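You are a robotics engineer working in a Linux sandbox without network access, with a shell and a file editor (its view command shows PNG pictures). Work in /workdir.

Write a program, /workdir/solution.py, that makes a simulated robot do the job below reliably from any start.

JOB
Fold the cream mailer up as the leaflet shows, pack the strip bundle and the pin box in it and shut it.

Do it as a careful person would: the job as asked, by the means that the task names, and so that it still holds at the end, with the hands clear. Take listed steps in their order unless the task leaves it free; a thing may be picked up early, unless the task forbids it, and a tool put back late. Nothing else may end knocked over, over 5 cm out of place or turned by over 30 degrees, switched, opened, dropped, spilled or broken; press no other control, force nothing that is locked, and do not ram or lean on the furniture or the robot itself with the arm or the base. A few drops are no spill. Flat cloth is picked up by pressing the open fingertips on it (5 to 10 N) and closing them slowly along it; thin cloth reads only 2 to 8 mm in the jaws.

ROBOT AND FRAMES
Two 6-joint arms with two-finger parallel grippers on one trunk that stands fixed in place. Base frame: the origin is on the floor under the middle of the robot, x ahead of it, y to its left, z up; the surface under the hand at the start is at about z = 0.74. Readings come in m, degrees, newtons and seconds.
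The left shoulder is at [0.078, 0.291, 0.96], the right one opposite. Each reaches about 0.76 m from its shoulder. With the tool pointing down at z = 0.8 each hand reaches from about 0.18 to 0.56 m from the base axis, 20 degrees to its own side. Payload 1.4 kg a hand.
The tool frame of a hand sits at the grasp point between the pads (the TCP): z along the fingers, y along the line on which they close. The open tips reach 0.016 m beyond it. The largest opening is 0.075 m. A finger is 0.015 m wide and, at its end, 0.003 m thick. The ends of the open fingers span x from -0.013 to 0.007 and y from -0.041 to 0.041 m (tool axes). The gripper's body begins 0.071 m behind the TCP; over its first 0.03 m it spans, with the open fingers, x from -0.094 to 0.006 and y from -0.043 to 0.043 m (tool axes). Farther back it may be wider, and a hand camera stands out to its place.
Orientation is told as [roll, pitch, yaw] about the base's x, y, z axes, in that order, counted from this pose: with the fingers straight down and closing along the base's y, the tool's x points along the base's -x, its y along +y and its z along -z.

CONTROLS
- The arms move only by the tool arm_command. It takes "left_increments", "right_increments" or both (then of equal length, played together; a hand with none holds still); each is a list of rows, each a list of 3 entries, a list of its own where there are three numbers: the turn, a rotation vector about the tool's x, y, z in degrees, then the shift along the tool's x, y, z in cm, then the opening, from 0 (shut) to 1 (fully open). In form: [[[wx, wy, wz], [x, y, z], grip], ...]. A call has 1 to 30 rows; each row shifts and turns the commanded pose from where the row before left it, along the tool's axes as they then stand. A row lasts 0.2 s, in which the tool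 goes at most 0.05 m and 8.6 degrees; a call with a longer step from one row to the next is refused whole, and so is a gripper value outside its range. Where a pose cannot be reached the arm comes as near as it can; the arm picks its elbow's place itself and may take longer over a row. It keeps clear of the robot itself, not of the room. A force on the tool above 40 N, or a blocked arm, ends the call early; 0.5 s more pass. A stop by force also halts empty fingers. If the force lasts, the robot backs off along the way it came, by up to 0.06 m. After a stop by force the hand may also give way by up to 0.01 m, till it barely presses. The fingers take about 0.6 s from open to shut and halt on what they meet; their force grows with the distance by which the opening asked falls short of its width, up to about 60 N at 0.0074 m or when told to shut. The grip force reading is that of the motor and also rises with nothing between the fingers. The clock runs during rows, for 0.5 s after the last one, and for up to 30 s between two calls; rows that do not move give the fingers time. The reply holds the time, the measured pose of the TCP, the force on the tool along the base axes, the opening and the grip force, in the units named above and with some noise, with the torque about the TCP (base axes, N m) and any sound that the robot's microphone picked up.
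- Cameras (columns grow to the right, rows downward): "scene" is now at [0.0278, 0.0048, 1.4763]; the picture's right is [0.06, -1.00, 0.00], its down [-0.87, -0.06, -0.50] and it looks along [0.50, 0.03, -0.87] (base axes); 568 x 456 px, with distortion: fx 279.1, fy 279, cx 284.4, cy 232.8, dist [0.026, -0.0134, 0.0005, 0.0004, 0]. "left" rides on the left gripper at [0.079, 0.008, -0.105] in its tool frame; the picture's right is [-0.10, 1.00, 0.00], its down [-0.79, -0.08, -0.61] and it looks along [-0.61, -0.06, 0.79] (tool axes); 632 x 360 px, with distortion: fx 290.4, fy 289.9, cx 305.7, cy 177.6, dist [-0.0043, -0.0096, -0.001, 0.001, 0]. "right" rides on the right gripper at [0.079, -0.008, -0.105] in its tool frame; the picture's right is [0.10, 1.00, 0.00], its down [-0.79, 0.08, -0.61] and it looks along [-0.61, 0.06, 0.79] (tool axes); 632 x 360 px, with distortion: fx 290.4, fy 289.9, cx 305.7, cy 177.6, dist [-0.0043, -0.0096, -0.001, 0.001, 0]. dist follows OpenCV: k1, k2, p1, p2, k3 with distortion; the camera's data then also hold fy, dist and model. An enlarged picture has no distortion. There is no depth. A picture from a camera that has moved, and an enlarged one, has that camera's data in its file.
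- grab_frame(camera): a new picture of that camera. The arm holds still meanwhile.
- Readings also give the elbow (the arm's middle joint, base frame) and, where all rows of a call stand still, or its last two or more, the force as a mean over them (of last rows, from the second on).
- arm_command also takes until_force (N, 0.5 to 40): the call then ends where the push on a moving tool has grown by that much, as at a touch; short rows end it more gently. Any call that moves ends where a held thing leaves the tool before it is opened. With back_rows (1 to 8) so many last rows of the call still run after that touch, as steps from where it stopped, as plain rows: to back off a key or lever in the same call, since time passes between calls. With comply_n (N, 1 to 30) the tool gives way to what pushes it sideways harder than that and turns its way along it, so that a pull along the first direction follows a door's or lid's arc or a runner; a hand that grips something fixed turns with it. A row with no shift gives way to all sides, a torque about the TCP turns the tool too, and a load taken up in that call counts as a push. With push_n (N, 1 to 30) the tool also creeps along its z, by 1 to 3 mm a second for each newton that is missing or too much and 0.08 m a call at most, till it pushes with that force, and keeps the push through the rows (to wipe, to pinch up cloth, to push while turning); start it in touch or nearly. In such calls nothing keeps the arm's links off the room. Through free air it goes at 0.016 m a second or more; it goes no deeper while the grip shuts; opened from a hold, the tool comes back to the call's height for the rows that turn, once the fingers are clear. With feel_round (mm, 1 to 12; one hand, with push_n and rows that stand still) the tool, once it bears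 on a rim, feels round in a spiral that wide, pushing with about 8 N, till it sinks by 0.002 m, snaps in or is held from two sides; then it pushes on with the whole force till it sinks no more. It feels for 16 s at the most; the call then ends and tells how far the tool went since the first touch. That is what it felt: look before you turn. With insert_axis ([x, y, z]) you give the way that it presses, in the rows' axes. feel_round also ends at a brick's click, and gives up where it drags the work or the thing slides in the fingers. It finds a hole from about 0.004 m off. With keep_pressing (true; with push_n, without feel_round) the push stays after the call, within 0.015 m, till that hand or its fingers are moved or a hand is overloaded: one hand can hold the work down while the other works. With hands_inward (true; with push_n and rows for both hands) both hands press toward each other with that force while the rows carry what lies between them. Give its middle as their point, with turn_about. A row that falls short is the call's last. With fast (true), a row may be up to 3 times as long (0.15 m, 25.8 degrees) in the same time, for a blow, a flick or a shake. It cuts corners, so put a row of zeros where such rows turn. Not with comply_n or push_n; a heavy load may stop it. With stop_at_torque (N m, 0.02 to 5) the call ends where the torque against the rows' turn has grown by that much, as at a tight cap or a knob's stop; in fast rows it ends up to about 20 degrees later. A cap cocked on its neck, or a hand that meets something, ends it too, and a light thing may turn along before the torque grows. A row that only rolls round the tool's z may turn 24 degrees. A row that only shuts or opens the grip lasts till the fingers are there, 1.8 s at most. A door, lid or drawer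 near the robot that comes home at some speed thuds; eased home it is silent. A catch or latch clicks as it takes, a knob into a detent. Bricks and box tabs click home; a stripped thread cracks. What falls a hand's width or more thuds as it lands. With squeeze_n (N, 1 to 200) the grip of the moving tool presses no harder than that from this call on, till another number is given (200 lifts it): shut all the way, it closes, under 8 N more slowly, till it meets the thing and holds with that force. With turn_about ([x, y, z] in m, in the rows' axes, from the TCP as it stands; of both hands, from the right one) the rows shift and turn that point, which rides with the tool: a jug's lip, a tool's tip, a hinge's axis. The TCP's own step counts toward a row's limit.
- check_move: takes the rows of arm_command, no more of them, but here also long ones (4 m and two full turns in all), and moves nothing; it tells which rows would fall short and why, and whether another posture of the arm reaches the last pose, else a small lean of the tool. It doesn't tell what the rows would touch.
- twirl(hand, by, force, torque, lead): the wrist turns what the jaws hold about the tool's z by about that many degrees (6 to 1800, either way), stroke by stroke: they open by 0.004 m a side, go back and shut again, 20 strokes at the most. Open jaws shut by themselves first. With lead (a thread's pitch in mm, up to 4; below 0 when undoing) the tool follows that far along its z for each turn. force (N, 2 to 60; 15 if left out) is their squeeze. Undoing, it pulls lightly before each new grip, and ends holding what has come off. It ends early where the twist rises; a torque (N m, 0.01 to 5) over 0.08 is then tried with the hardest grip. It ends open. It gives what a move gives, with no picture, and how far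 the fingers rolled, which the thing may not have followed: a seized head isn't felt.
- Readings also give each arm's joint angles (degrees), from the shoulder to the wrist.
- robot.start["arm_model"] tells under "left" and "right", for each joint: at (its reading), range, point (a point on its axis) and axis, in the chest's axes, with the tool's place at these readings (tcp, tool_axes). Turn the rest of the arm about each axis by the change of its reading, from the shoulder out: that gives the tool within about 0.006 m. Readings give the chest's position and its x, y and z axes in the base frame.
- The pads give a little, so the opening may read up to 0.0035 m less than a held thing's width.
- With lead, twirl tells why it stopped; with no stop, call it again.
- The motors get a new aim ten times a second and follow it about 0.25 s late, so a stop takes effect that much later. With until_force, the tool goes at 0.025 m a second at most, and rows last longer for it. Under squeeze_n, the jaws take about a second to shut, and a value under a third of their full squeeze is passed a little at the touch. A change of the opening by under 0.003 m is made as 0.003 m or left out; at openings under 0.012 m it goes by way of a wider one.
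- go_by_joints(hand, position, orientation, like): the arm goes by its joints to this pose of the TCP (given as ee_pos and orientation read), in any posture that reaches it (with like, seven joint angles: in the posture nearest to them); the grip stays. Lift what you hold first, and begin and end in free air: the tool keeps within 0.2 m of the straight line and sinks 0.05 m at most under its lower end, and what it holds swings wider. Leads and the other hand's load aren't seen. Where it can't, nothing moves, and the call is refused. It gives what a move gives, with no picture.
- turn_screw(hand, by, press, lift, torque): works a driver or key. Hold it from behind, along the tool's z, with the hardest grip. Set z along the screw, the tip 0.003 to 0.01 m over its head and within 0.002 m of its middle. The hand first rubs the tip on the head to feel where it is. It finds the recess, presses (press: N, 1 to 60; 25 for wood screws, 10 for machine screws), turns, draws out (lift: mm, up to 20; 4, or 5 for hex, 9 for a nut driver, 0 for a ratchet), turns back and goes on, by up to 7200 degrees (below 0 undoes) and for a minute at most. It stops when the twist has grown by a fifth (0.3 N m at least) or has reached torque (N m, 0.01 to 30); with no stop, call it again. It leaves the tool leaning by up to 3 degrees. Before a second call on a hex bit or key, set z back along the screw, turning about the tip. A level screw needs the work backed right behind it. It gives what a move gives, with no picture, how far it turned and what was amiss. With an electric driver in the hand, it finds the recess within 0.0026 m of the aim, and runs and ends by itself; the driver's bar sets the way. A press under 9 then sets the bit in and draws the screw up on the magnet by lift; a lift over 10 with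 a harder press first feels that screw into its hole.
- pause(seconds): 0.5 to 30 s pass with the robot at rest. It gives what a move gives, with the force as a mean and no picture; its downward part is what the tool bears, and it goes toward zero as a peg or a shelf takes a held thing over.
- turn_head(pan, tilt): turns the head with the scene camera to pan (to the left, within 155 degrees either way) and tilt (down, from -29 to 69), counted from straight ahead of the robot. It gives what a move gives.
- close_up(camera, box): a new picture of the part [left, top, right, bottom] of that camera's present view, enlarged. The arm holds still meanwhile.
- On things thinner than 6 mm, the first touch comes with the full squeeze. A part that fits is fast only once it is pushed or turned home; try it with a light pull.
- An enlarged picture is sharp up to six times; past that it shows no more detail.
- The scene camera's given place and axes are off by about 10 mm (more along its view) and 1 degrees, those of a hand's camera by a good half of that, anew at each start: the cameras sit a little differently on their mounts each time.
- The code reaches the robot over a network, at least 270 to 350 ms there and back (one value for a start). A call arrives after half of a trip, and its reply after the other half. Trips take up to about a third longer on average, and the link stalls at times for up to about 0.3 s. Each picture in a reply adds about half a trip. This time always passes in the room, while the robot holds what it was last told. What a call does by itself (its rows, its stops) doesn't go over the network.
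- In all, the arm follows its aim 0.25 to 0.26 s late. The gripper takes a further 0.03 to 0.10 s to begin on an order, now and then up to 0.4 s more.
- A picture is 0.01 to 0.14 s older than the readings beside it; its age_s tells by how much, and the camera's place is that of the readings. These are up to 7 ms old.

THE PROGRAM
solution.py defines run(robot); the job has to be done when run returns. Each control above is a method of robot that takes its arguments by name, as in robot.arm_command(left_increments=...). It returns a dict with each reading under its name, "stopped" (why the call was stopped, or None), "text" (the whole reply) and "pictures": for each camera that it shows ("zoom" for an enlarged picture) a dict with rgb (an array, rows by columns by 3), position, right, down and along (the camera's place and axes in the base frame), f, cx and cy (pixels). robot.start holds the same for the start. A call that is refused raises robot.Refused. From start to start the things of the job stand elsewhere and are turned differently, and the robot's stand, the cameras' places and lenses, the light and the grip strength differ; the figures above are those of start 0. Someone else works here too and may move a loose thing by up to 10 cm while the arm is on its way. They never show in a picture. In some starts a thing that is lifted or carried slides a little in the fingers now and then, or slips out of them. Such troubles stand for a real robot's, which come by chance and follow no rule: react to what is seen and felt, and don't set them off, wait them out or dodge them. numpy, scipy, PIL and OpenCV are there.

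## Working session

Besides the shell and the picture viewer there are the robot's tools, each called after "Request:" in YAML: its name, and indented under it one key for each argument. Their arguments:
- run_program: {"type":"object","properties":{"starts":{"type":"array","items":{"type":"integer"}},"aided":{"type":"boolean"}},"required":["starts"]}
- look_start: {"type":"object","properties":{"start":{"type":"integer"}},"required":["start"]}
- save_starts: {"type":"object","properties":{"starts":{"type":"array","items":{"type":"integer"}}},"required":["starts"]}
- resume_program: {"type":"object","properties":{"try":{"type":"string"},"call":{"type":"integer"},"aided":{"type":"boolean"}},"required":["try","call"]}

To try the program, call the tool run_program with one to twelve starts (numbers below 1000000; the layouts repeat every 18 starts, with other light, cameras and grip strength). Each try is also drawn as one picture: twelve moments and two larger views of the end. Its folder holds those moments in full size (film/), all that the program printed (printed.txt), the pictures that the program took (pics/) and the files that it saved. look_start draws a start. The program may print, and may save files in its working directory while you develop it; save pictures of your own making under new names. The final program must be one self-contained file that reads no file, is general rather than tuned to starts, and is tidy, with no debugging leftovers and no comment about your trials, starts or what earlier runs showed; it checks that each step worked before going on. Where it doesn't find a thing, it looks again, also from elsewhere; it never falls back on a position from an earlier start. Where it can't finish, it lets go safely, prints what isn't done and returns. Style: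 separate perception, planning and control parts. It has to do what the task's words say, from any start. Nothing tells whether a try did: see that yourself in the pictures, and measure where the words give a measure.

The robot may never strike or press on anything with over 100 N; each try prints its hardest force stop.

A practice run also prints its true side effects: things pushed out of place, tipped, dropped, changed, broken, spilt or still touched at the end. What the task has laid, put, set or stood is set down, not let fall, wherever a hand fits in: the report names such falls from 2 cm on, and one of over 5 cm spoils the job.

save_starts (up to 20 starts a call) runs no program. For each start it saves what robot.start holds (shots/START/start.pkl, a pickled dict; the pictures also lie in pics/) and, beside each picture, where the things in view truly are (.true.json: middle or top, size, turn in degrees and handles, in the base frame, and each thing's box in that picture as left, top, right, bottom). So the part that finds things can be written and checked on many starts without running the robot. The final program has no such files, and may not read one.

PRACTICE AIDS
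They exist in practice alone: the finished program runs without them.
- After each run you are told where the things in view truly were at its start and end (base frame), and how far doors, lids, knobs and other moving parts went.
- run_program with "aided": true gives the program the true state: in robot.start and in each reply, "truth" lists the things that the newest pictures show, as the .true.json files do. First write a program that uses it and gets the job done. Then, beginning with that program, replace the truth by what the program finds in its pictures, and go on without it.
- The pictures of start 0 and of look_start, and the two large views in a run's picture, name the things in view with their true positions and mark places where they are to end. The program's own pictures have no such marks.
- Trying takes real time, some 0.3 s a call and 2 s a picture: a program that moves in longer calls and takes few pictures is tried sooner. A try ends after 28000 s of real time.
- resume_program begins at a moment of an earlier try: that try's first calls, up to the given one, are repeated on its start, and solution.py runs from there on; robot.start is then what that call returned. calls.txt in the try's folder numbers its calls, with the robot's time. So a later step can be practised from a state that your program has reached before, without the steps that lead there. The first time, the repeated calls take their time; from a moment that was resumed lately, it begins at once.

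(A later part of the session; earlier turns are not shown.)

```bash
cd /workdir && cat src/d_where.py src/f_eyes.py dev/dev.py dev/s1.py
```

```text
# ================================================================ planning: where the mailer is worked on, and its way there
WALLS_UP = {'front': 90, 'back': 88}
FLOOR = block((-93, 93), (-56, 56), (0,))

# A piece of work: the mailer's best spot (x, y, yaw) and how little that matters, its creases, the points of it
# that have to lie on the table, and the hands' stops ({side: stops}).
Work = namedtuple('Work', 'wish slack angles bearing stops')


def finished(*sides):
    return {**WALLS_UP, **{sided(name, side): angle for name, angle in ROLLED.items() for side in sides}}


def course(rows, side):
    return mirrored([side_stop(*row) for row in rows], side)


def sweep_stops(flap, side):
    way, stops = flap_sweep(WALLS_UP, flap, side, 0, 158)
    return way + stops[::6] + stops[-1:]


def anchor(side):
    """The other hand's grip while a side is worked on."""
    return front_fork(90) if side > 0 else side_pinch()


def wall_work():
    pinches = [wall_pinch(wall, tilt, 0.065, 0, 0.065) for wall in WALL_PINCHES for tilt in (-3, 30, 58)]
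    forks = [backed(front_fork(50), 0.07), front_fork(90), lid_reach(25, 0.055), lid_fork(90, out=0.06)] + [lid_fork(a) for a in (48, 90, 135, 156)]
    return Work((0.45, 0.2, -12), (0.04, 0.05, 8), {}, np.r_[FLOOR, [mm(-112, 50)]], {-1: pinches + forks})


def ear_work(side):
    stops = sweep_stops('ear_b', side) + sweep_stops('ear_f', side) + course(SHOVEL + SIDE_UP[:2], side)
    if side > 0:
        return Work((0.385, 0.25, -80), (0.01, 0.015, 2), WALLS_UP, FLOOR, {1: stops + [wing_push(85)], -1: [anchor(1)]})
    return Work((0.415, 0.2, -95), (0.01, 0.015, 2), finished(1), FLOOR, {-1: stops + course(SIDE_UP + SIDE_OVER, -1), 1: [anchor(-1)]})


def roll_work():
    stops = course(SIDE_UP[2:] + SIDE_OVER, 1) + [side_pinch(), backed(side_pinch(), 0.065)]
    return Work((0.385, 0.24, -80), (0.01, 0.015, 2), {**WALLS_UP, 'outer+': 45}, FLOOR, {1: stops, -1: [anchor(1), backed(anchor(1), 0.06)]})


def pack_work(tilts):
    stops = [packed(name, tilt, height) for name, tilt in tilts.items() for height in (0, OVER_WALL)]
    return Work((0.4, 0.17, -97), (0.02, 0.03, 4), finished(1, -1), FLOOR, {1: stops, -1: mirrored([side_pinch()], -1)})


def lid_work():
    forks = lambda side: [tuck_fork(side, 0, 48), backed(tuck_fork(side, 0, 48), 0.045)]
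    right = forks(1) + [tuck_fork(1, 0, 0), backed(tuck_fork(1, 0, 0), 0.045), tuck_fork(1, -13, 105)] + sweep_stops('wing', 1)
    shutting = [moved(ridge_pinch(0, 48, 0, 16, 0), 0.025 * Z)] + [ridge_pinch(*row) for row in LID_DOWN] + [lid_press(*row) for row in LID_HOME[::2]]
    left = forks(-1) + sweep_stops('wing', -1) + shutting + mirrored([side_pinch()], -1)
    return Work((0.42, 0.2, -100), (0.01, 0.015, 2), finished(1, -1), FLOOR, {1: right, -1: left})


def resting(spots):
    """The mailer's poses for spots on the table (x, y, yaw)."""
    return standing_at(*np.moveaxis(spots, -1, 0), TABLE + HALF)


def lookouts(arm, mailer, room, count=6):
    """Tool poses, as unlike each other as may be, from which a hand's camera looks at the flat blank."""
    out = unit((mailer.at(0, 0) - arm.base) * [1, 1, 0])
    draws = np.random.default_rng(0).uniform((-40, -20, -85, 0.19, -0.06, -0.03), (40, 45, 85, 0.27, 0.06, 0.12), (800, 6))
    R = turn(out, draws[:, 0]) @ turn(np.cross(Z, out), -draws[:, 1]) @ turn(Z, draws[:, 2]) @ upright(-out)
    sight = R @ arm.mount[:3, 2]
    T = tool_at(R, carried(mailer.T, draws[:, 4:] @ np.eye(3)[:2]) - sight * draws[:, 3:4], arm.mount[:3, 3])
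    q, spare = arm.solve(T)
    good = np.flatnonzero((spare > 8) & (sight[:, 2] < -0.55) & (room.gaps(arm, q, OPEN) > 0.035))
    chosen = list(good[np.argsort(sight[good, 2] - draws[good, 3] + 0.002 * np.abs(draws[good, 2]))[:1]])
    while 0 < len(chosen) < min(count, len(good)):
        chosen.append(good[cdist(q[good] * [1, 1, 1, 1, 1, 0.5], q[chosen] * [1, 1, 1, 1, 1, 0.5]).min(1).argmax()])
    return T[chosen[:1] + sorted(chosen[1:], key=lambda k: q[k, 5])]


class Planner:
    """Finds places for the mailer where the arms reach and nothing is in the way, and ways to slide it there."""

    def __init__(self, arms, around):
        self.arms, self.around = arms, around

    def strain(self, work):
        """A function that tells for an array of spots how far the margins of a work fall short there."""
        points = np.vstack(Mailer(np.eye(4), work.angles).slabs())[::2]

        def at(spots):
            T = resting(spots)
            cloud = carried(T, points)
            margins = [self.around.clearance(cloud).min(-1) / MM, (cloud[..., 0].min(-1) - 0.13) / MM,
                       (carried(T, work.bearing)[..., 0].min(-1) - self.around.front) / MM + 5]
            for side, stops in work.stops.items():
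                margins.append(self.arms[side].leeway(T[..., None, :, :] @ np.array([stop.T for stop in stops]), self.around).min(-1) + 4)
            return np.sum(np.maximum(0, 12 - np.array(margins)) ** 2, 0)
        return at

    def cost(self, work):
        strain = self.strain(work)
        return lambda spots: strain(spots) + np.sum(((spots - work.wish) / work.slack) ** 2, -1)

    def place(self, work):
        """The best pose for a work, and its cost."""
        cost = self.cost(work)
        spot = least(cost, work.wish, np.minimum(np.multiply(work.slack, 4), (0.07, 0.1, 20)))
        return resting(spot), cost(spot)

    def way(self, mailer, goal, stops, step=0.012):
        """Poses that take the mailer from where it is to a goal, with the hands at these stops ({side: stops})."""
        start, end = spot_of(mailer.T), spot_of(goal)
        change = np.r_[end[:2] - start[:2], wrapped(end[2] - start[2])]
        strain, scale = self.strain(Work(None, None, mailer.angles, FLOOR[:1] * 0, stops)), np.tile((0.04, 0.04, 15), 2)

        def spots(bends, count):
            s, bends = np.linspace(0, 1, count + 1)[:, None], bends[..., None, :]
            return start + s * change + np.sin(np.pi * s) * bends[..., :3] + np.sin(2 * np.pi * s) * bends[..., 3:]

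        bends = least(lambda trials: strain(spots(trials, 12)).sum(-1) + 8 * np.sum((trials / scale) ** 2, -1), np.zeros(6), scale, 8, 60)
        poses = resting(spots(bends, 12))
        return resting(spots(bends, 2 + int(sum(map(apart, poses, poses[1:])) / step)))

    def pick(self, item):
        """The item's pose, seen from the end that the right hand best comes from, and the tool's tilt; the more tilt, the farther it reaches."""
        def merit(choice):
            T = choice[0] @ item_grip(choice[1])
            spare = self.arms[1].leeway(np.array([T, shifted(T, Z * OVER_WALL)]), self.around, low=False).min()
            return 8 * min(spare - 8, 0) + 0.1 * min(spare, 40) + choice[1]
        return max(((item @ pose(turn(Z, end), 0), tilt) for end in (0, 180) for tilt in (34, 26, 18, 10, 0)), key=merit)

    def slide_grip(self, way):
        """Where the left hand's fingertips best stand to slide the flat blank along a way: on a panel that has to shift more than to turn."""
        def merit(choice):
            grip, radius = choice
            T = way @ grip.T
            over_table = (carried(T, [Y * 0.04, -Y * 0.04])[..., 0].min() - self.around.front) / MM
            spare = min(self.arms[-1].leeway(np.r_[T, [shifted(T[0], 0.04 * Z)]], self.around).min(), over_table)
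            twisting = radius * MM * math.radians(angle_between(T[0], T[-1])) / (np.linalg.norm(T[0, :3, 3] - T[-1, :3, 3]) + 0.01)
            return min(spare - 6, 0) + 0.01 * min(spare, 30) - 3 * twisting
        return max(((sliding(x, y, spin + end), radius) for x, y, spin, radius in SLIDING_PANELS for end in (0, 180, -30, 30, 150, 210)), key=merit)[0]


class Eyes:
    """The cameras, and what they have shown of the mailer, the items and their surroundings."""

    def __init__(self, link):
        self.link, self.tints, self.items = link, {}, {}
        self.head = self.box = self.around = None

    def masked(self, view, camera):
        for arm in self.link.arms:
            if arm.side != camera:
                view.hide_balls(arm.balls(arm.angles(), arm.width)[0])
        if camera not in self.tints:
            self.tints[camera] = view.table_tint(self.box.slabs() if self.box else ())
        return view.weigh(self.tints[camera])

    def from_head(self, about, radius=0.22):
        """An enlarged picture of the space round a point from the head's camera."""
        half = self.head.f[0] * radius / self.head.local(about)[2]
        middle = np.clip(self.head.project(about), half, self.head.size - half)
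        view = View(self.link.call('close_up', camera='scene', box=np.r_[middle - half, middle + half].astype(int).tolist())['pictures']['zoom'])
        view.T, view.spread = self.head.T @ inverse(self.head.told) @ view.told, spread(0.1, 2.5)
        return self.masked(view, 'scene')

    def from_hand(self, arm):
        """A picture from a hand's camera, placed by the arm's calibration, with the hand itself masked."""
        view = View(self.link.call('grab_frame', camera=arm.side)['pictures'][arm.side])
        view.T = arm.pose() @ arm.mount
        view.hide([carried(arm.pose(), part) for part in hand_parts(float(arm.read('width')))[:9]])
        return self.masked(view, arm.side)

    def survey(self, pan):
        """Finds the flat blank, puts the head's camera right by it, and maps what stands round it."""
        self.link.call('turn_head', pan=pan, tilt=60)
        self.head = self.masked(View(self.link.call('grab_frame', camera='scene')['pictures']['scene']), 'scene')
        box = find_mailer(Mailer(resting(np.array([0.42, 0.15, 0]))), self.head, 0.3, 180)
        view = self.from_head(box.at(0, 60), 0.28)
        view.spread = spread(1, 10)
        box = fit_mailer(box, [view], spread((1e-3, 1e-3, 5), (30, 30, 1e-3)), {}, (20, 14, 10, 6, 4, 3, 2, 2))
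        matched, sought = box.support[0]
        if matched < max(100, 0.7 * sought):
            raise Trouble('the mailer is not to be seen')
        self.box, self.head.T = box, view.T @ inverse(view.told) @ self.head.told
        self.items = {name: find_item(name, self.head, standing_at(0.4, -0.15, 0, ON_TRAY), 0.3) for name in ITEMS}
        if any(T is None for T in self.items.values()):
            raise Trouble('a thing to pack is not to be seen')
        self.around = Surroundings(self.head, box, self.items.values())

    def look(self, arm=None, ranges=None):
        """Brings the mailer's place, and the creases with a range of angles given, up to date. Tells how far it had moved."""
        before, ranges = self.box, ranges or {}
        views = [self.from_head(before.at(0, 40, 50))] + ([self.from_hand(arm)] if arm else [])
        self.box = refit(before, views, ranges)
        matched, sought = self.box.support[0]
        if matched < 0.6 * sought:
            self.box = max(self.box, refit(find_mailer(before, views[0], 0.13, 60), views, ranges), key=lambda box: agreement(box, views))
        return apart(before.T, self.box.T)

    def find(self, name, arm=None):
        """Where an item lies: by a hand's camera if one is given and shows it, else by the head's, near its last place or anywhere."""
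        last = self.items[name]
        pictures = [lambda: self.from_head(last[:3, 3]), lambda: self.from_head(np.array([0.4, 0, TABLE]), 0.5)]
        for take, reach in zip(([lambda: self.from_hand(arm)] + pictures)[arm is None:], (0.06, 0.15, 0.5)[arm is None:]):
            view = take()
            T = find_item(name, view, last, reach)
            if T is not None:
                T[2, 3] = ON_TRAY if self.around.to_low[self.around.cells(T[:3, 3])] < 0 else ON_TABLE
                T[:3, 3] = view.on_plane(view.project(T[:3, 3] * [1, 1, 0] + Z * last[2, 3]), T[2, 3])
                self.items[name] = T if T[:3, 0] @ last[:3, 0] > 0 else T @ pose(turn(Z, 180), 0)
                return self.items[name]
        raise Trouble(f'the {name} is not to be seen')

    def measure_mount(self, arm):
        """Puts a hand's camera right by where its open fingers show."""
        mount = fit_mount(View(self.link.call('grab_frame', camera=arm.side)['pictures'][arm.side]), arm.mount, float(arm.read('width')))
        arm.mount = arm.mount if mount is None else mount

    def sight(self, arm, rough):
        """Where a hand's camera truly is, told from its picture of the flat blank. None if that does not show well."""
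        view, rng = self.from_hand(arm), np.random.default_rng(1)
        told = view.T.copy()
        view.spread = spread(4, 20) if rough else spread(1.5, 6)
        starts = [twist(rng.normal(size=6) * spread(2.5, 4), told[:3, 3]) @ told for _ in range(6)]
        for view.T in [told, self.box.T @ inverse(find_mailer(self.box, view, 0.05, 9).T) @ told] + starts:
            matched, sought = fit_mailer(self.box, [view], np.full(6, 1e-6), {}, (40, 30, 20, 14, 10, 6, 4, 3, 2, 2)[0 if rough else 2:]).support[0]
            if matched > max(30, 0.7 * sought):
                return view.T


# ---- development helpers
import pickle, os, glob, sys, types, builtins, traceback
class _Mod(types.ModuleType):
    def __getattr__(self, k):
        try: return globals()[k]
        except KeyError: raise AttributeError(k)
def _hook():
    sys.modules['<run_path>'] = _Mod('<run_path>')
if __name__ == '<run_path>':
    def print(*a, **k):
        with open('log.txt', 'a') as f: builtins.print(*a, file=f, **k)
else: _hook()
def dump(x, name): _hook(); pickle.dump(x, open(name, 'wb'))
np.set_printoptions(precision=2, suppress=True, linewidth=200)
TRUE = {'front': 'front wall', 'back': 'back wall', 'lid': 'lid', 'tuck': 'tuck flap'}
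for _t, _w in (('+', 'right'), ('-', 'left')):
    TRUE.update({'ear_f' + _t: _w + ' front ear', 'ear_b' + _t: _w + ' back ear', 'outer' + _t: _w + ' outer wall', 'top' + _t: _w + ' wall top', 'inner' + _t: _w + ' inner wall', 'wing' + _t: _w + ' lid wing'})
def things(reply): return {t['name'].replace('cream mailer ', ''): t for t in reply.get('truth', [])}
def true_angles(reply):
    t = things(reply); return {k: t[n]['now'] for k, n in TRUE.items() if n in t}
def true_pose(reply):
    m = things(reply)['cream mailer']; return pose(turn(Z, m['yaw']), np.r_[m['centre'][:2], 0.7415])
def overlay(mailer, view, scale=1):
    im = cv2.resize(view.rgb, None, fx=scale, fy=scale, interpolation=cv2.INTER_CUBIC).copy()
    im[cv2.resize(view.hidden.astype(np.uint8), None, fx=scale, fy=scale) > 0, 2] = 90
    e = seek_edges(mailer, view, 2)
    for p, good in zip((e.uv + 0.5) * scale - 0.5, e.found & (np.abs(e.offsets) < 1.5)):
        cv2.circle(im, tuple(np.rint(p * 8).astype(int)), 9, (0, 200, 0) if good else (255, 0, 0), -1, cv2.LINE_AA, 3)
    return im
_call = Link.call
def _logged(self, name, **kw):
    r = _call(self, name, **kw); self.n = getattr(self, 'n', 0) + 1
    if 'truth' in r: self.truth = r
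    for l in r['text'].split('\n'):
        k = l.split(':')[0]
        if name in ('arm_command', 'pause', 'go_by_joints') and not any(k.endswith(e) for e in ('time_s', 'ee_pos', 'orientation', 'wrist_force', 'mean force', 'torque', 'width', 'gripper_force', 'joint angles', 'elbow', 'z of', 'chest position', 'chest axes', 'tilt', 'pressing with')): print('   #', self.n, l[:250])
    return r
Link.call = _logged
HIDE = set()
def ang(link, *names):
    a = {k: v for k, v in true_angles(link.truth).items() if k not in HIDE}; m = things(link.truth).get('cream mailer')
    return ' '.join(f'{k}={v:.0f}' for k, v in a.items() if (k in names if names else abs(v) > 0.7)) + (f" | {m['centre']} {m['yaw']} t{m['tilt']}" if m else '')
def show(arm, tag=''):
    d = untwist(arm.pose(), arm.pose_at(arm.wanted), carried(arm.pose(), TIP))
    print(f'{arm.link.n:3d} {tag:10s} miss', (d[3:] * 1000).round(1), np.degrees(d[:3]).round(1), 'F', arm.read('wrist_force'), 'w', arm.read('width'), 'g', arm.read('gripper_force'), ang(arm.link))
def _key(r): return '/workdir/states/%.1f_%s.pkl' % (r['time_s'], '_'.join('%.4f' % x for x in list(r['left_ee_pos']) + list(r['right_ee_pos'])))
def save(job, tag):
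    link = job.link; link.call('pause', seconds=0.5); robot = link.robot; link.robot = None
    reading, truth = link.reading, link.__dict__.pop('truth', None); head = job.eyes.head
    for k in ('rgb', 'smooth', 'light', 'tint', 'redness', 'warm', 'card', 'blue'): setattr(head, k, None)
    dump(job, _key(reading)); link.robot = robot
    if truth: link.truth = truth
    print(f'== checkpoint {tag}: call {link.n}', os.path.basename(_key(reading)))
def load(robot):
    if not robot.start['time_s']: return None
    want = np.r_[robot.start['time_s'] * 0.003, robot.start['left_ee_pos'], robot.start['right_ee_pos']]
    far = lambda f: np.linalg.norm(np.array(os.path.basename(f)[:-4].split('_'), float) * [0.003, 1, 1, 1, 1, 1, 1] - want)
    name = min(glob.glob('/workdir/states/*.pkl'), key=far); print('resumed from', name, round(far(name), 4))
    _hook(); job = pickle.load(open(name, 'rb')); job.link.robot = robot; job.link.reading = robot.start; job.link.n = 0
    return job
VERBOSE, FIX = [False], [False]
_play = Job.play
def _shown(self, arm, stops, **kw):
    _play(self, arm, stops, **kw)
    if VERBOSE[0]: show(arm, arm.side[0] + ' ' + sys._getframe(1).f_code.co_name[:8])
Job.play = _shown
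def slim(v):
    return dict(jpg=cv2.imencode('.png', v.rgb)[1], hidden=np.packbits(v.hidden), **{k: getattr(v, k).copy() for k in ('told', 'T', 'f', 'c', 'dist', 'spread')}, tint=getattr(v, 'tt', 0))
def fat(d):
    T = d['told']; v = View(dict(rgb=cv2.imdecode(d['jpg'], 1), right=T[:3, 0], down=T[:3, 1], along=T[:3, 2], position=T[:3, 3], f=d['f'][0], fy=d['f'][1], cx=d['c'][0], cy=d['c'][1], dist=d['dist']))
    v.T, v.spread = d['T'].copy(), d['spread']; v.hidden = np.unpackbits(d['hidden'])[:v.hidden.size].reshape(v.hidden.shape) > 0
    return v.weigh(d['tint'])
_masked = Eyes.masked
def _kept(self, view, camera):
    v = _masked(self, view, camera); v.tt = self.tints[camera]; KEPT.append((v, slim(v)))
    r = self.link.reading
    TRUTHS.update(things(getattr(self.link, 'truth', {})))
    return v
KEPT, TRUTHS = [], {}
Eyes.masked = _kept
def true_box(eyes):
    if 'cream mailer' not in TRUTHS: return None
    t = {'truth': [dict(v, name=k) for k, v in TRUTHS.items()]}
    return Mailer(getattr(eyes, 'G', np.eye(4)) @ true_pose(t), {**eyes.box.angles, **true_angles(t)})
_look = Eyes.look
def _looked(self, arm=None, free=None):
    m = self.box; m = Mailer(m.T, m.angles); KEPT.clear(); TRUTHS.clear(); far = _look(self, arm, free); r = self.box; t = true_box(self)
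    err = (untwist(r.T, t.T, t.T[:3, 3]) / spread(1, 1))[2:5].round(1) if t else ''
    known = true_angles({'truth': [dict(v, name=k) for k, v in TRUTHS.items()]})
    off = {k: v for k, v in known.items() if k not in (free or {}) and abs(v - r.angles[k]) > 5}
    print(f'{self.link.n:3d}  look {arm.side[0] if arm else "-"}', *[f'{a}/{b}' for a, b in r.support], f'moved {far * 1000:.0f} err', err, ' '.join(f'{n}={r.angles[n]:.0f}({known.get(n, np.nan):.0f})' for n in free or {}), '|', ' '.join(f'{n}={r.angles[n]:.0f}({v:.0f})' for n, v in off.items()))
    dump((dict(T=m.T, angles=m.angles), [d for v, d in KEPT], free, t and dict(T=t.T, angles=t.angles, known=known), sys._getframe(1).f_code.co_name + '/' + sys._getframe(2).f_code.co_name), f'look_{self.link.n:03d}.pkl')
    if FIX[0] and t and (apart(t.T, r.T) > .006 or any(abs(known.get(k, r.angles[k]) - r.angles[k]) > 5 for k in free or {})):
        print('     FIXED'); self.box = Mailer(t.T if apart(t.T, r.T) > .006 else r.T, {**r.angles, **{k: known[k] for k in free or {} if k in known}}); far = apart(m.T, self.box.T)
    return far
Eyes.look = _looked
_survey = Eyes.survey
def _surveyed(self, pan):
    TRUTHS.clear(); _survey(self, pan); t = true_box(self)
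    if t: self.G = self.box.T @ inverse(t.T)
    print('survey', self.box.support, spot_of(self.box.T), 'front', round(self.around.front, 3), [item_err(self, n) for n in ITEMS])
Eyes.survey = _surveyed
def item_err(eyes, n):
    if n not in TRUTHS: return None
    t = TRUTHS[n]; T = eyes.items[n]
    return (*((T[:3, 3] - carried(eyes.G, t['centre'])) * 1000).round().astype(int).tolist(), round((heading(T[:3, 0]) - heading(eyes.G[:3, 0]) - t['yaw'] + 90) % 180 - 90))
_find = Eyes.find
def _found(self, name, arm=None):
    KEPT.clear(); TRUTHS.clear()
    try: T = _find(self, name, arm)
    finally: dump((name, [d for v, d in KEPT], dict(TRUTHS), getattr(self, 'G', None)), f'find_{self.link.n:03d}.pkl')
    print(f'{self.link.n:3d}  find', name, len(KEPT), spot_of(T), item_err(self, name)); return T
Eyes.find = _found
_place = Planner.place
def _placed(self, work):
    T, c = _place(self, work); print('     place', spot_of(T).round(3).tolist(), round(float(c)), 'strain', round(float(self.strain(work)(spot_of(T))))); return T, c
Planner.place = _placed
_cal = Job.calibrate
def _calibrated(self, arm):
    try: _cal(self, arm)
    finally: print('   cal', arm.side, arm.offset.round(1), (untwist(arm.stand, np.eye(4), arm.base + Z) / spread(1, 1)).round(1))
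Job.calibrate = _calibrated
def snap(job, r=.2): job.eyes.from_head(job.box.at(0, 20, 40), r)
def trouble(job, e):
    print('TROUBLE', e, [f'{f.name}:{f.lineno}' for f in traceback.extract_tb(e.__traceback__) if not f.name.startswith('_')])
    if job.box: snap(job, .3); print('    ', ang(job.link) if hasattr(job.link, 'truth') else '', [a.read('width').item() for a in job.link.arms])
def steps(robot, last=99, verbose=(), fix=True):
    job = load(robot) or Job(robot); FIX[0] = fix
    for k, (text, step, *args) in list(enumerate(job.steps()))[getattr(job, 'next', 0):last + 1]:
        print(f'--- {k} {text}  t={job.link.reading["time_s"]:.0f}'); VERBOSE[0] = k in verbose
        try: step(*args)
        except (Trouble, robot.Refused) as e: trouble(job, e); return job
        job.next = k + 1; save(job, k)
    return job
def run(robot):
    steps(robot, 99)
```

```bash
cd /workdir && cat src/e_arm.py
```

```text
# ================================================================ control

JOINTS = [0, 1, 3, 4, 5, 6]                                # the readings that belong to real joints
GAIN = np.array([80.0, 80, 80, 10, 10, 10])                # N m per radian of lag
FRICTION = np.array([0.4, 0.85, 0.55, 0.65, 0.55, 0.5])    # degrees by which a joint trails its command
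PLATFORM = (0.17, 0.86)                                    # the robot's own platform reaches so far ahead and so high
PLAY = np.array([0.155, 0, 0, 0, 0, 0])                    # degrees by which a link trails its motor


class Chain:
    """An arm's joints as the robot describes them."""

    def __init__(self, model, chest):
        self.zero = np.array(model['at'])[JOINTS]
        self.limits = np.array(model['range'])[JOINTS]
        self.points = np.array(model['point'])[JOINTS] + chest
        self.axes = np.array([unit(model['axis'][j]) for j in JOINTS])
        U, _, V = np.linalg.svd(np.array(model['tool_axes']).T)
        self.tool = pose(U @ V, np.array(model['tcp']) + chest)
        tool, points, axes = self.place(np.array([0, 0, 90, 90, 90, 0.0]))
        wrist = np.r_[points[5, :2], points[4, 2]]
        forearm = points[3] - points[2]
        self.root = np.r_[points[0, :2], points[1, 2]]
        self.wrist = carried(inverse(tool), wrist)
        self.links = [points[1, 0] - points[0, 0], points[2, 2] - points[1, 2], np.linalg.norm(forearm), points[3, 2] - wrist[2]]
        self.crank = math.atan2(forearm[2], forearm[0])
        self.sense = np.sign([axes[0, 2], 1, 1, 1, axes[4, 0], axes[5, 2]])

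    def place(self, q):
        """For one posture or an array of them: the tool pose, a point on each joint's axis, and the axes."""
        T, points, axes = np.broadcast_to(np.eye(4), q.shape[:-1] + (4, 4)), [], []
        for k, (point, axis) in enumerate(zip(self.points, self.axes)):
            points.append(T[..., :3, :3] @ point + T[..., :3, 3])
            axes.append(T[..., :3, :3] @ axis)
            T = T @ swung(axis, q[..., k] - self.zero[k], point)
        return T @ self.tool, np.stack(points, -2), np.stack(axes, -2)

    def solve(self, T, offset):
        """Readings for tool poses (one or an array), and the degrees to spare: below 0 out of reach."""
        R = T[..., :3, :3]
        wrist = T[..., :3, 3] + R @ self.wrist - self.root
        yaw = np.arctan2(wrist[..., 1], wrist[..., 0])
        out = np.stack([np.cos(yaw), np.sin(yaw), 0 * yaw], -1)
        along, aside = np.sum(R[..., 2] * out, -1), np.sum(R[..., 2] * np.cross(Z, out), -1)
        pitch = np.arctan2(along, -R[..., 2, 2])
        normal = out * np.cos(pitch)[..., None] + Z * np.sin(pitch)[..., None]
        roll = np.arctan2(np.sum(R[..., 1] * normal, -1), -np.sum(R[..., 0] * normal, -1))
        r = np.hypot(wrist[..., 0], wrist[..., 1]) - self.links[0] - self.links[3] * np.sin(pitch)
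        h = wrist[..., 2] + self.links[3] * np.cos(pitch)
        upper, fore, d = self.links[1], self.links[2], np.hypot(r, h)
        cosine = (d * d - upper ** 2 - fore ** 2) / (2 * upper * fore)
        bend = np.arccos(np.clip(cosine, -1, 1))
        shoulder = np.arctan2(r, h) - np.arctan2(fore * np.sin(bend), upper + fore * np.cos(bend))
        elbow = bend + self.crank
        q = np.degrees(np.stack([yaw, shoulder, elbow, -pitch - shoulder - elbow, np.arcsin(np.clip(aside, -1, 1)), -roll], -1))
        q = q * self.sense + [0, 0, 0, 180, 90, 0] - offset
        spare = np.minimum(q - self.limits[:, 0], self.limits[:, 1] - q).min(-1)
        return q, np.minimum(spare, (upper + fore - d) / MM - 4)


class Link:
    """The robot, with its latest readings."""

    def __init__(self, robot):
        self.robot, self.reading, self.arms = robot, robot.start, []

    def call(self, name, **arguments):
        reply = getattr(self.robot, name)(**arguments)
        if 'left_ee_pos' in reply:
            self.reading = reply
        return reply

    def drive(self, orders, **options):
        """Plays commanded postures and openings ({arm: (postures, openings)}, of equal length) in as few calls as may be."""
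        goals = {arm: arm.chain.place(np.clip(postures, *arm.chain.limits.T))[0] for arm, (postures, _) in orders.items()}
        widths = {arm: openings for arm, (_, openings) in orders.items()}
        done, total = 0, len(next(iter(goals.values())))
        while done < total:
            rows, sources = {arm: [] for arm in goals}, []
            for i in range(done, total):
                count = math.ceil(max(max(1, np.linalg.norm(goal[i, :3, 3] - arm.aim[:3, 3]) / 0.048,
                                          angle_between(arm.aim, goal[i]) / 8.3) for arm, goal in goals.items()))
                if len(sources) + count > 30:
                    break
                sources += [i] * count
                for arm, goal in goals.items():
                    arm.width = float(np.clip(widths[arm][i], 0, OPEN))
                    for T in [between(arm.aim, goal[i], (k + 1) / count) for k in range(count)]:
                        D, arm.aim = inverse(arm.aim) @ T, T
                        rows[arm].append([np.degrees(turn_vector(D[:3, :3])).tolist(), (100 * D[:3, 3]).tolist(), arm.width / OPEN])
            reply = self.call('arm_command', **{f'{arm.side}_increments': rows[arm] for arm in goals}, **options)
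            stopped, done = reply['stopped'] or '', sources[-1] + 1
            shortfalls = re.findall(r'short by ([\d.]+) m and ([\d.]+) degrees', reply['text'])
            if 'left the tool' in stopped:
                # A stop sets what is commanded of both arms to where they are; both take up their orders again.
                row = re.search(r'row (\d+)', stopped)
                done = sources[int(row.group(1)) - 1] if row else done - 1
                for arm in self.arms:
                    goals.setdefault(arm, np.tile(arm.aim, (total, 1, 1)))
                    widths.setdefault(arm, [arm.width] * total)
                    arm.aim, arm.adrift = arm.chain.place(arm.read('joint angles')[JOINTS])[0], True
            elif stopped or any(float(far) > 0.008 or float(turned) > 6 for far, turned in shortfalls):
                for arm in self.arms if stopped else goals:
                    arm.take_up()
                    arm.adrift = True
                raise Trouble(f'the arm was stopped: {stopped or "out of reach"}')
            elif shortfalls:
                for arm in goals:
                    arm.adrift = True


class Arm:
    """One arm, moved in true coordinates: the errors of its readings, its friction and its give are allowed for."""

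    def __init__(self, link, side):
        self.link, self.side = link, side
        link.arms.append(self)
        start = link.reading
        self.chain = Chain(start['arm_model'][side], np.array(start['chest position']))
        self.base = self.chain.points[0] * [1, 1, 0]
        self.offset, self.stand, self.lead = np.zeros(6), np.eye(4), np.zeros(6)
        self.mount = inverse(self.pose()) @ View(start['pictures'][side]).told
        self.width = float(self.read('width'))
        self.adrift, self.load = False, np.zeros((0, 4))
        self.take_up()

    def read(self, name):
        return np.array(self.link.reading[f'{self.side}_{name}'])

    def angles(self):
        return self.read('joint angles')[JOINTS] - PLAY * np.clip(self.lead / FRICTION, -1, 1)

    def pose_at(self, q):
        return self.stand @ self.chain.place(q + self.offset)[0]

    def pose(self):
        return self.pose_at(self.angles())

    def take_up(self):
        """Takes the present posture for what is wanted and commanded."""
        self.lead = np.zeros(6)
        self.wanted = self.angles()
        self.aim = self.chain.place(self.wanted)[0]
        self.last = Stop(self.pose(), self.width)

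    def regain(self):
        """After a stop the commanded pose is known only roughly; in free air it is set outright."""
        roll, pitch, yaw = Rotation.from_matrix(self.aim[:3, :3] * [-1, 1, -1]).as_euler('xyz', degrees=True)
        self.link.call('go_by_joints', hand=self.side, position=self.aim[:3, 3].tolist(), orientation=[roll, pitch, yaw],
                       like=self.read('joint angles').tolist())
        self.adrift = False

    def miss(self):
        """How far the fingertips are from where they are wanted."""
        return np.linalg.norm(carried(self.pose(), TIP) - carried(self.pose_at(self.wanted), TIP))

    def solve(self, T):
        """The readings at which the tool truly has these poses, and the degrees to spare."""
        return self.chain.solve(inverse(self.stand) @ T, self.offset)

    def give(self, q, push, at):
        """How far each joint has to be commanded past its place for the tool to exert a force."""
        T, points, axes = self.chain.place(q + self.offset)
        return np.degrees(np.cross(axes, carried(T, at) - points) @ push / GAIN)

    def balls(self, postures, width):
        """The hand and the arm in some postures as balls (x, y, z, radius); the hand's come first."""
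        T, points, _ = self.chain.place(np.atleast_2d(postures) + self.offset)
        hand = np.r_[hand_balls(width), self.load]
        limbs = [points[:, a] + s * (points[:, b] - points[:, a]) for a, b, count in ((4, 3, 2), (3, 2, 6), (2, 1, 4))
                 for s in np.arange(count) / count]
        centres = np.concatenate([carried(T, hand[:, :3]), np.stack(limbs, 1)], 1)
        radii = np.r_[hand[:, 3], np.full(len(limbs), 0.045)]
        return np.dstack([carried(self.stand, centres), np.tile(radii, (len(T), 1))])

    def off_stand(self, balls):
        """How far sets of balls keep from the robot's platform and from this arm's foot."""
        at = carried(inverse(self.stand), balls[..., :3])
        foot = np.linalg.norm((at - self.base)[..., :2], axis=-1) - 0.075
        return (np.minimum(np.maximum(at[..., 0] - PLATFORM[0], at[..., 2] - PLATFORM[1]), foot) - balls[..., 3]).min(-1)

    def leeway(self, T, around, low=True):
        """For an array of tool poses: the least of what the joints have to spare (degrees) and of the hand's clearances (mm)."""
        hand = hand_balls(0.03)[::2]
        centres = carried(T, hand[:, :3])
        balls = np.concatenate([centres, np.broadcast_to(hand[:, 3:], centres.shape[:-1] + (1,))], -1)
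        gap = np.minimum(self.off_stand(balls), (around.clearance(centres, low) - hand[:, 3]).min(-1))
        return np.minimum(self.solve(T)[1], gap / MM)

    def commands(self, postures, extras=0):
        """What to command for a run of postures: each is led by the joints' friction."""
        commands = []
        for q in postures:
            self.lead = np.clip(self.lead + 4 * (q - self.wanted), -FRICTION, FRICTION)
            self.wanted = q
            commands.append(q + self.lead)
        return np.array(commands) + extras

    def orders(self, stops):
        """The commands and openings for some stops."""
        postures, spare = self.solve(np.array([stop.T for stop in stops]))
        if spare.min() < 0:
            raise Trouble(f'the {self.side} arm does not reach')
        gives = np.array([self.give(q, stop.push, stop.at) for q, stop in zip(postures, stops)])
        self.last = stops[-1]
        return self.commands(postures, gives), [stop.width for stop in stops]

    def follow(self, stops, **options):
        """Runs through stops, one to a row."""
        self.link.drive({self: self.orders(stops)}, **options)

    def swing(self, postures, width):
        """Goes through postures by the joints."""
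        way = [self.wanted]
        for q in postures:
            a, far = way[-1], np.linalg.norm(self.pose_at(q)[:3, 3] - self.pose_at(way[-1])[:3, 3])
            count = math.ceil(max(1, far / 0.036, np.abs(q - a).max() / 7))
            way += [a + s * (q - a) for s in np.r_[np.arange(1, count), count - 0.3, count] / count]
        self.last = Stop(self.pose_at(way[-1]), width)
        self.link.drive({self: (self.commands(way[1:]), [width] * len(way[1:]))})

    def calibrate(self, sightings):
        """Fits the joints' offsets and the arm's stand to pairs of readings and true camera poses."""
        def apply(x):
            self.offset, self.stand = 3 * x[:6], twist(x[6:] * spread((0.3, 0.3, 1.4), (18, 14, 4)), self.base + Z)

        def misfit(x):
            apply(x)
            misses = [untwist(T, self.pose_at(q) @ self.mount, carried(self.pose_at(q), TIP)) for q, T in sightings]
            return np.r_[(np.array(misses) / spread(0.25, 0.8)).ravel(), x]

        apply(least_squares(misfit, np.zeros(12), loss='soft_l1', f_scale=3).x)
```

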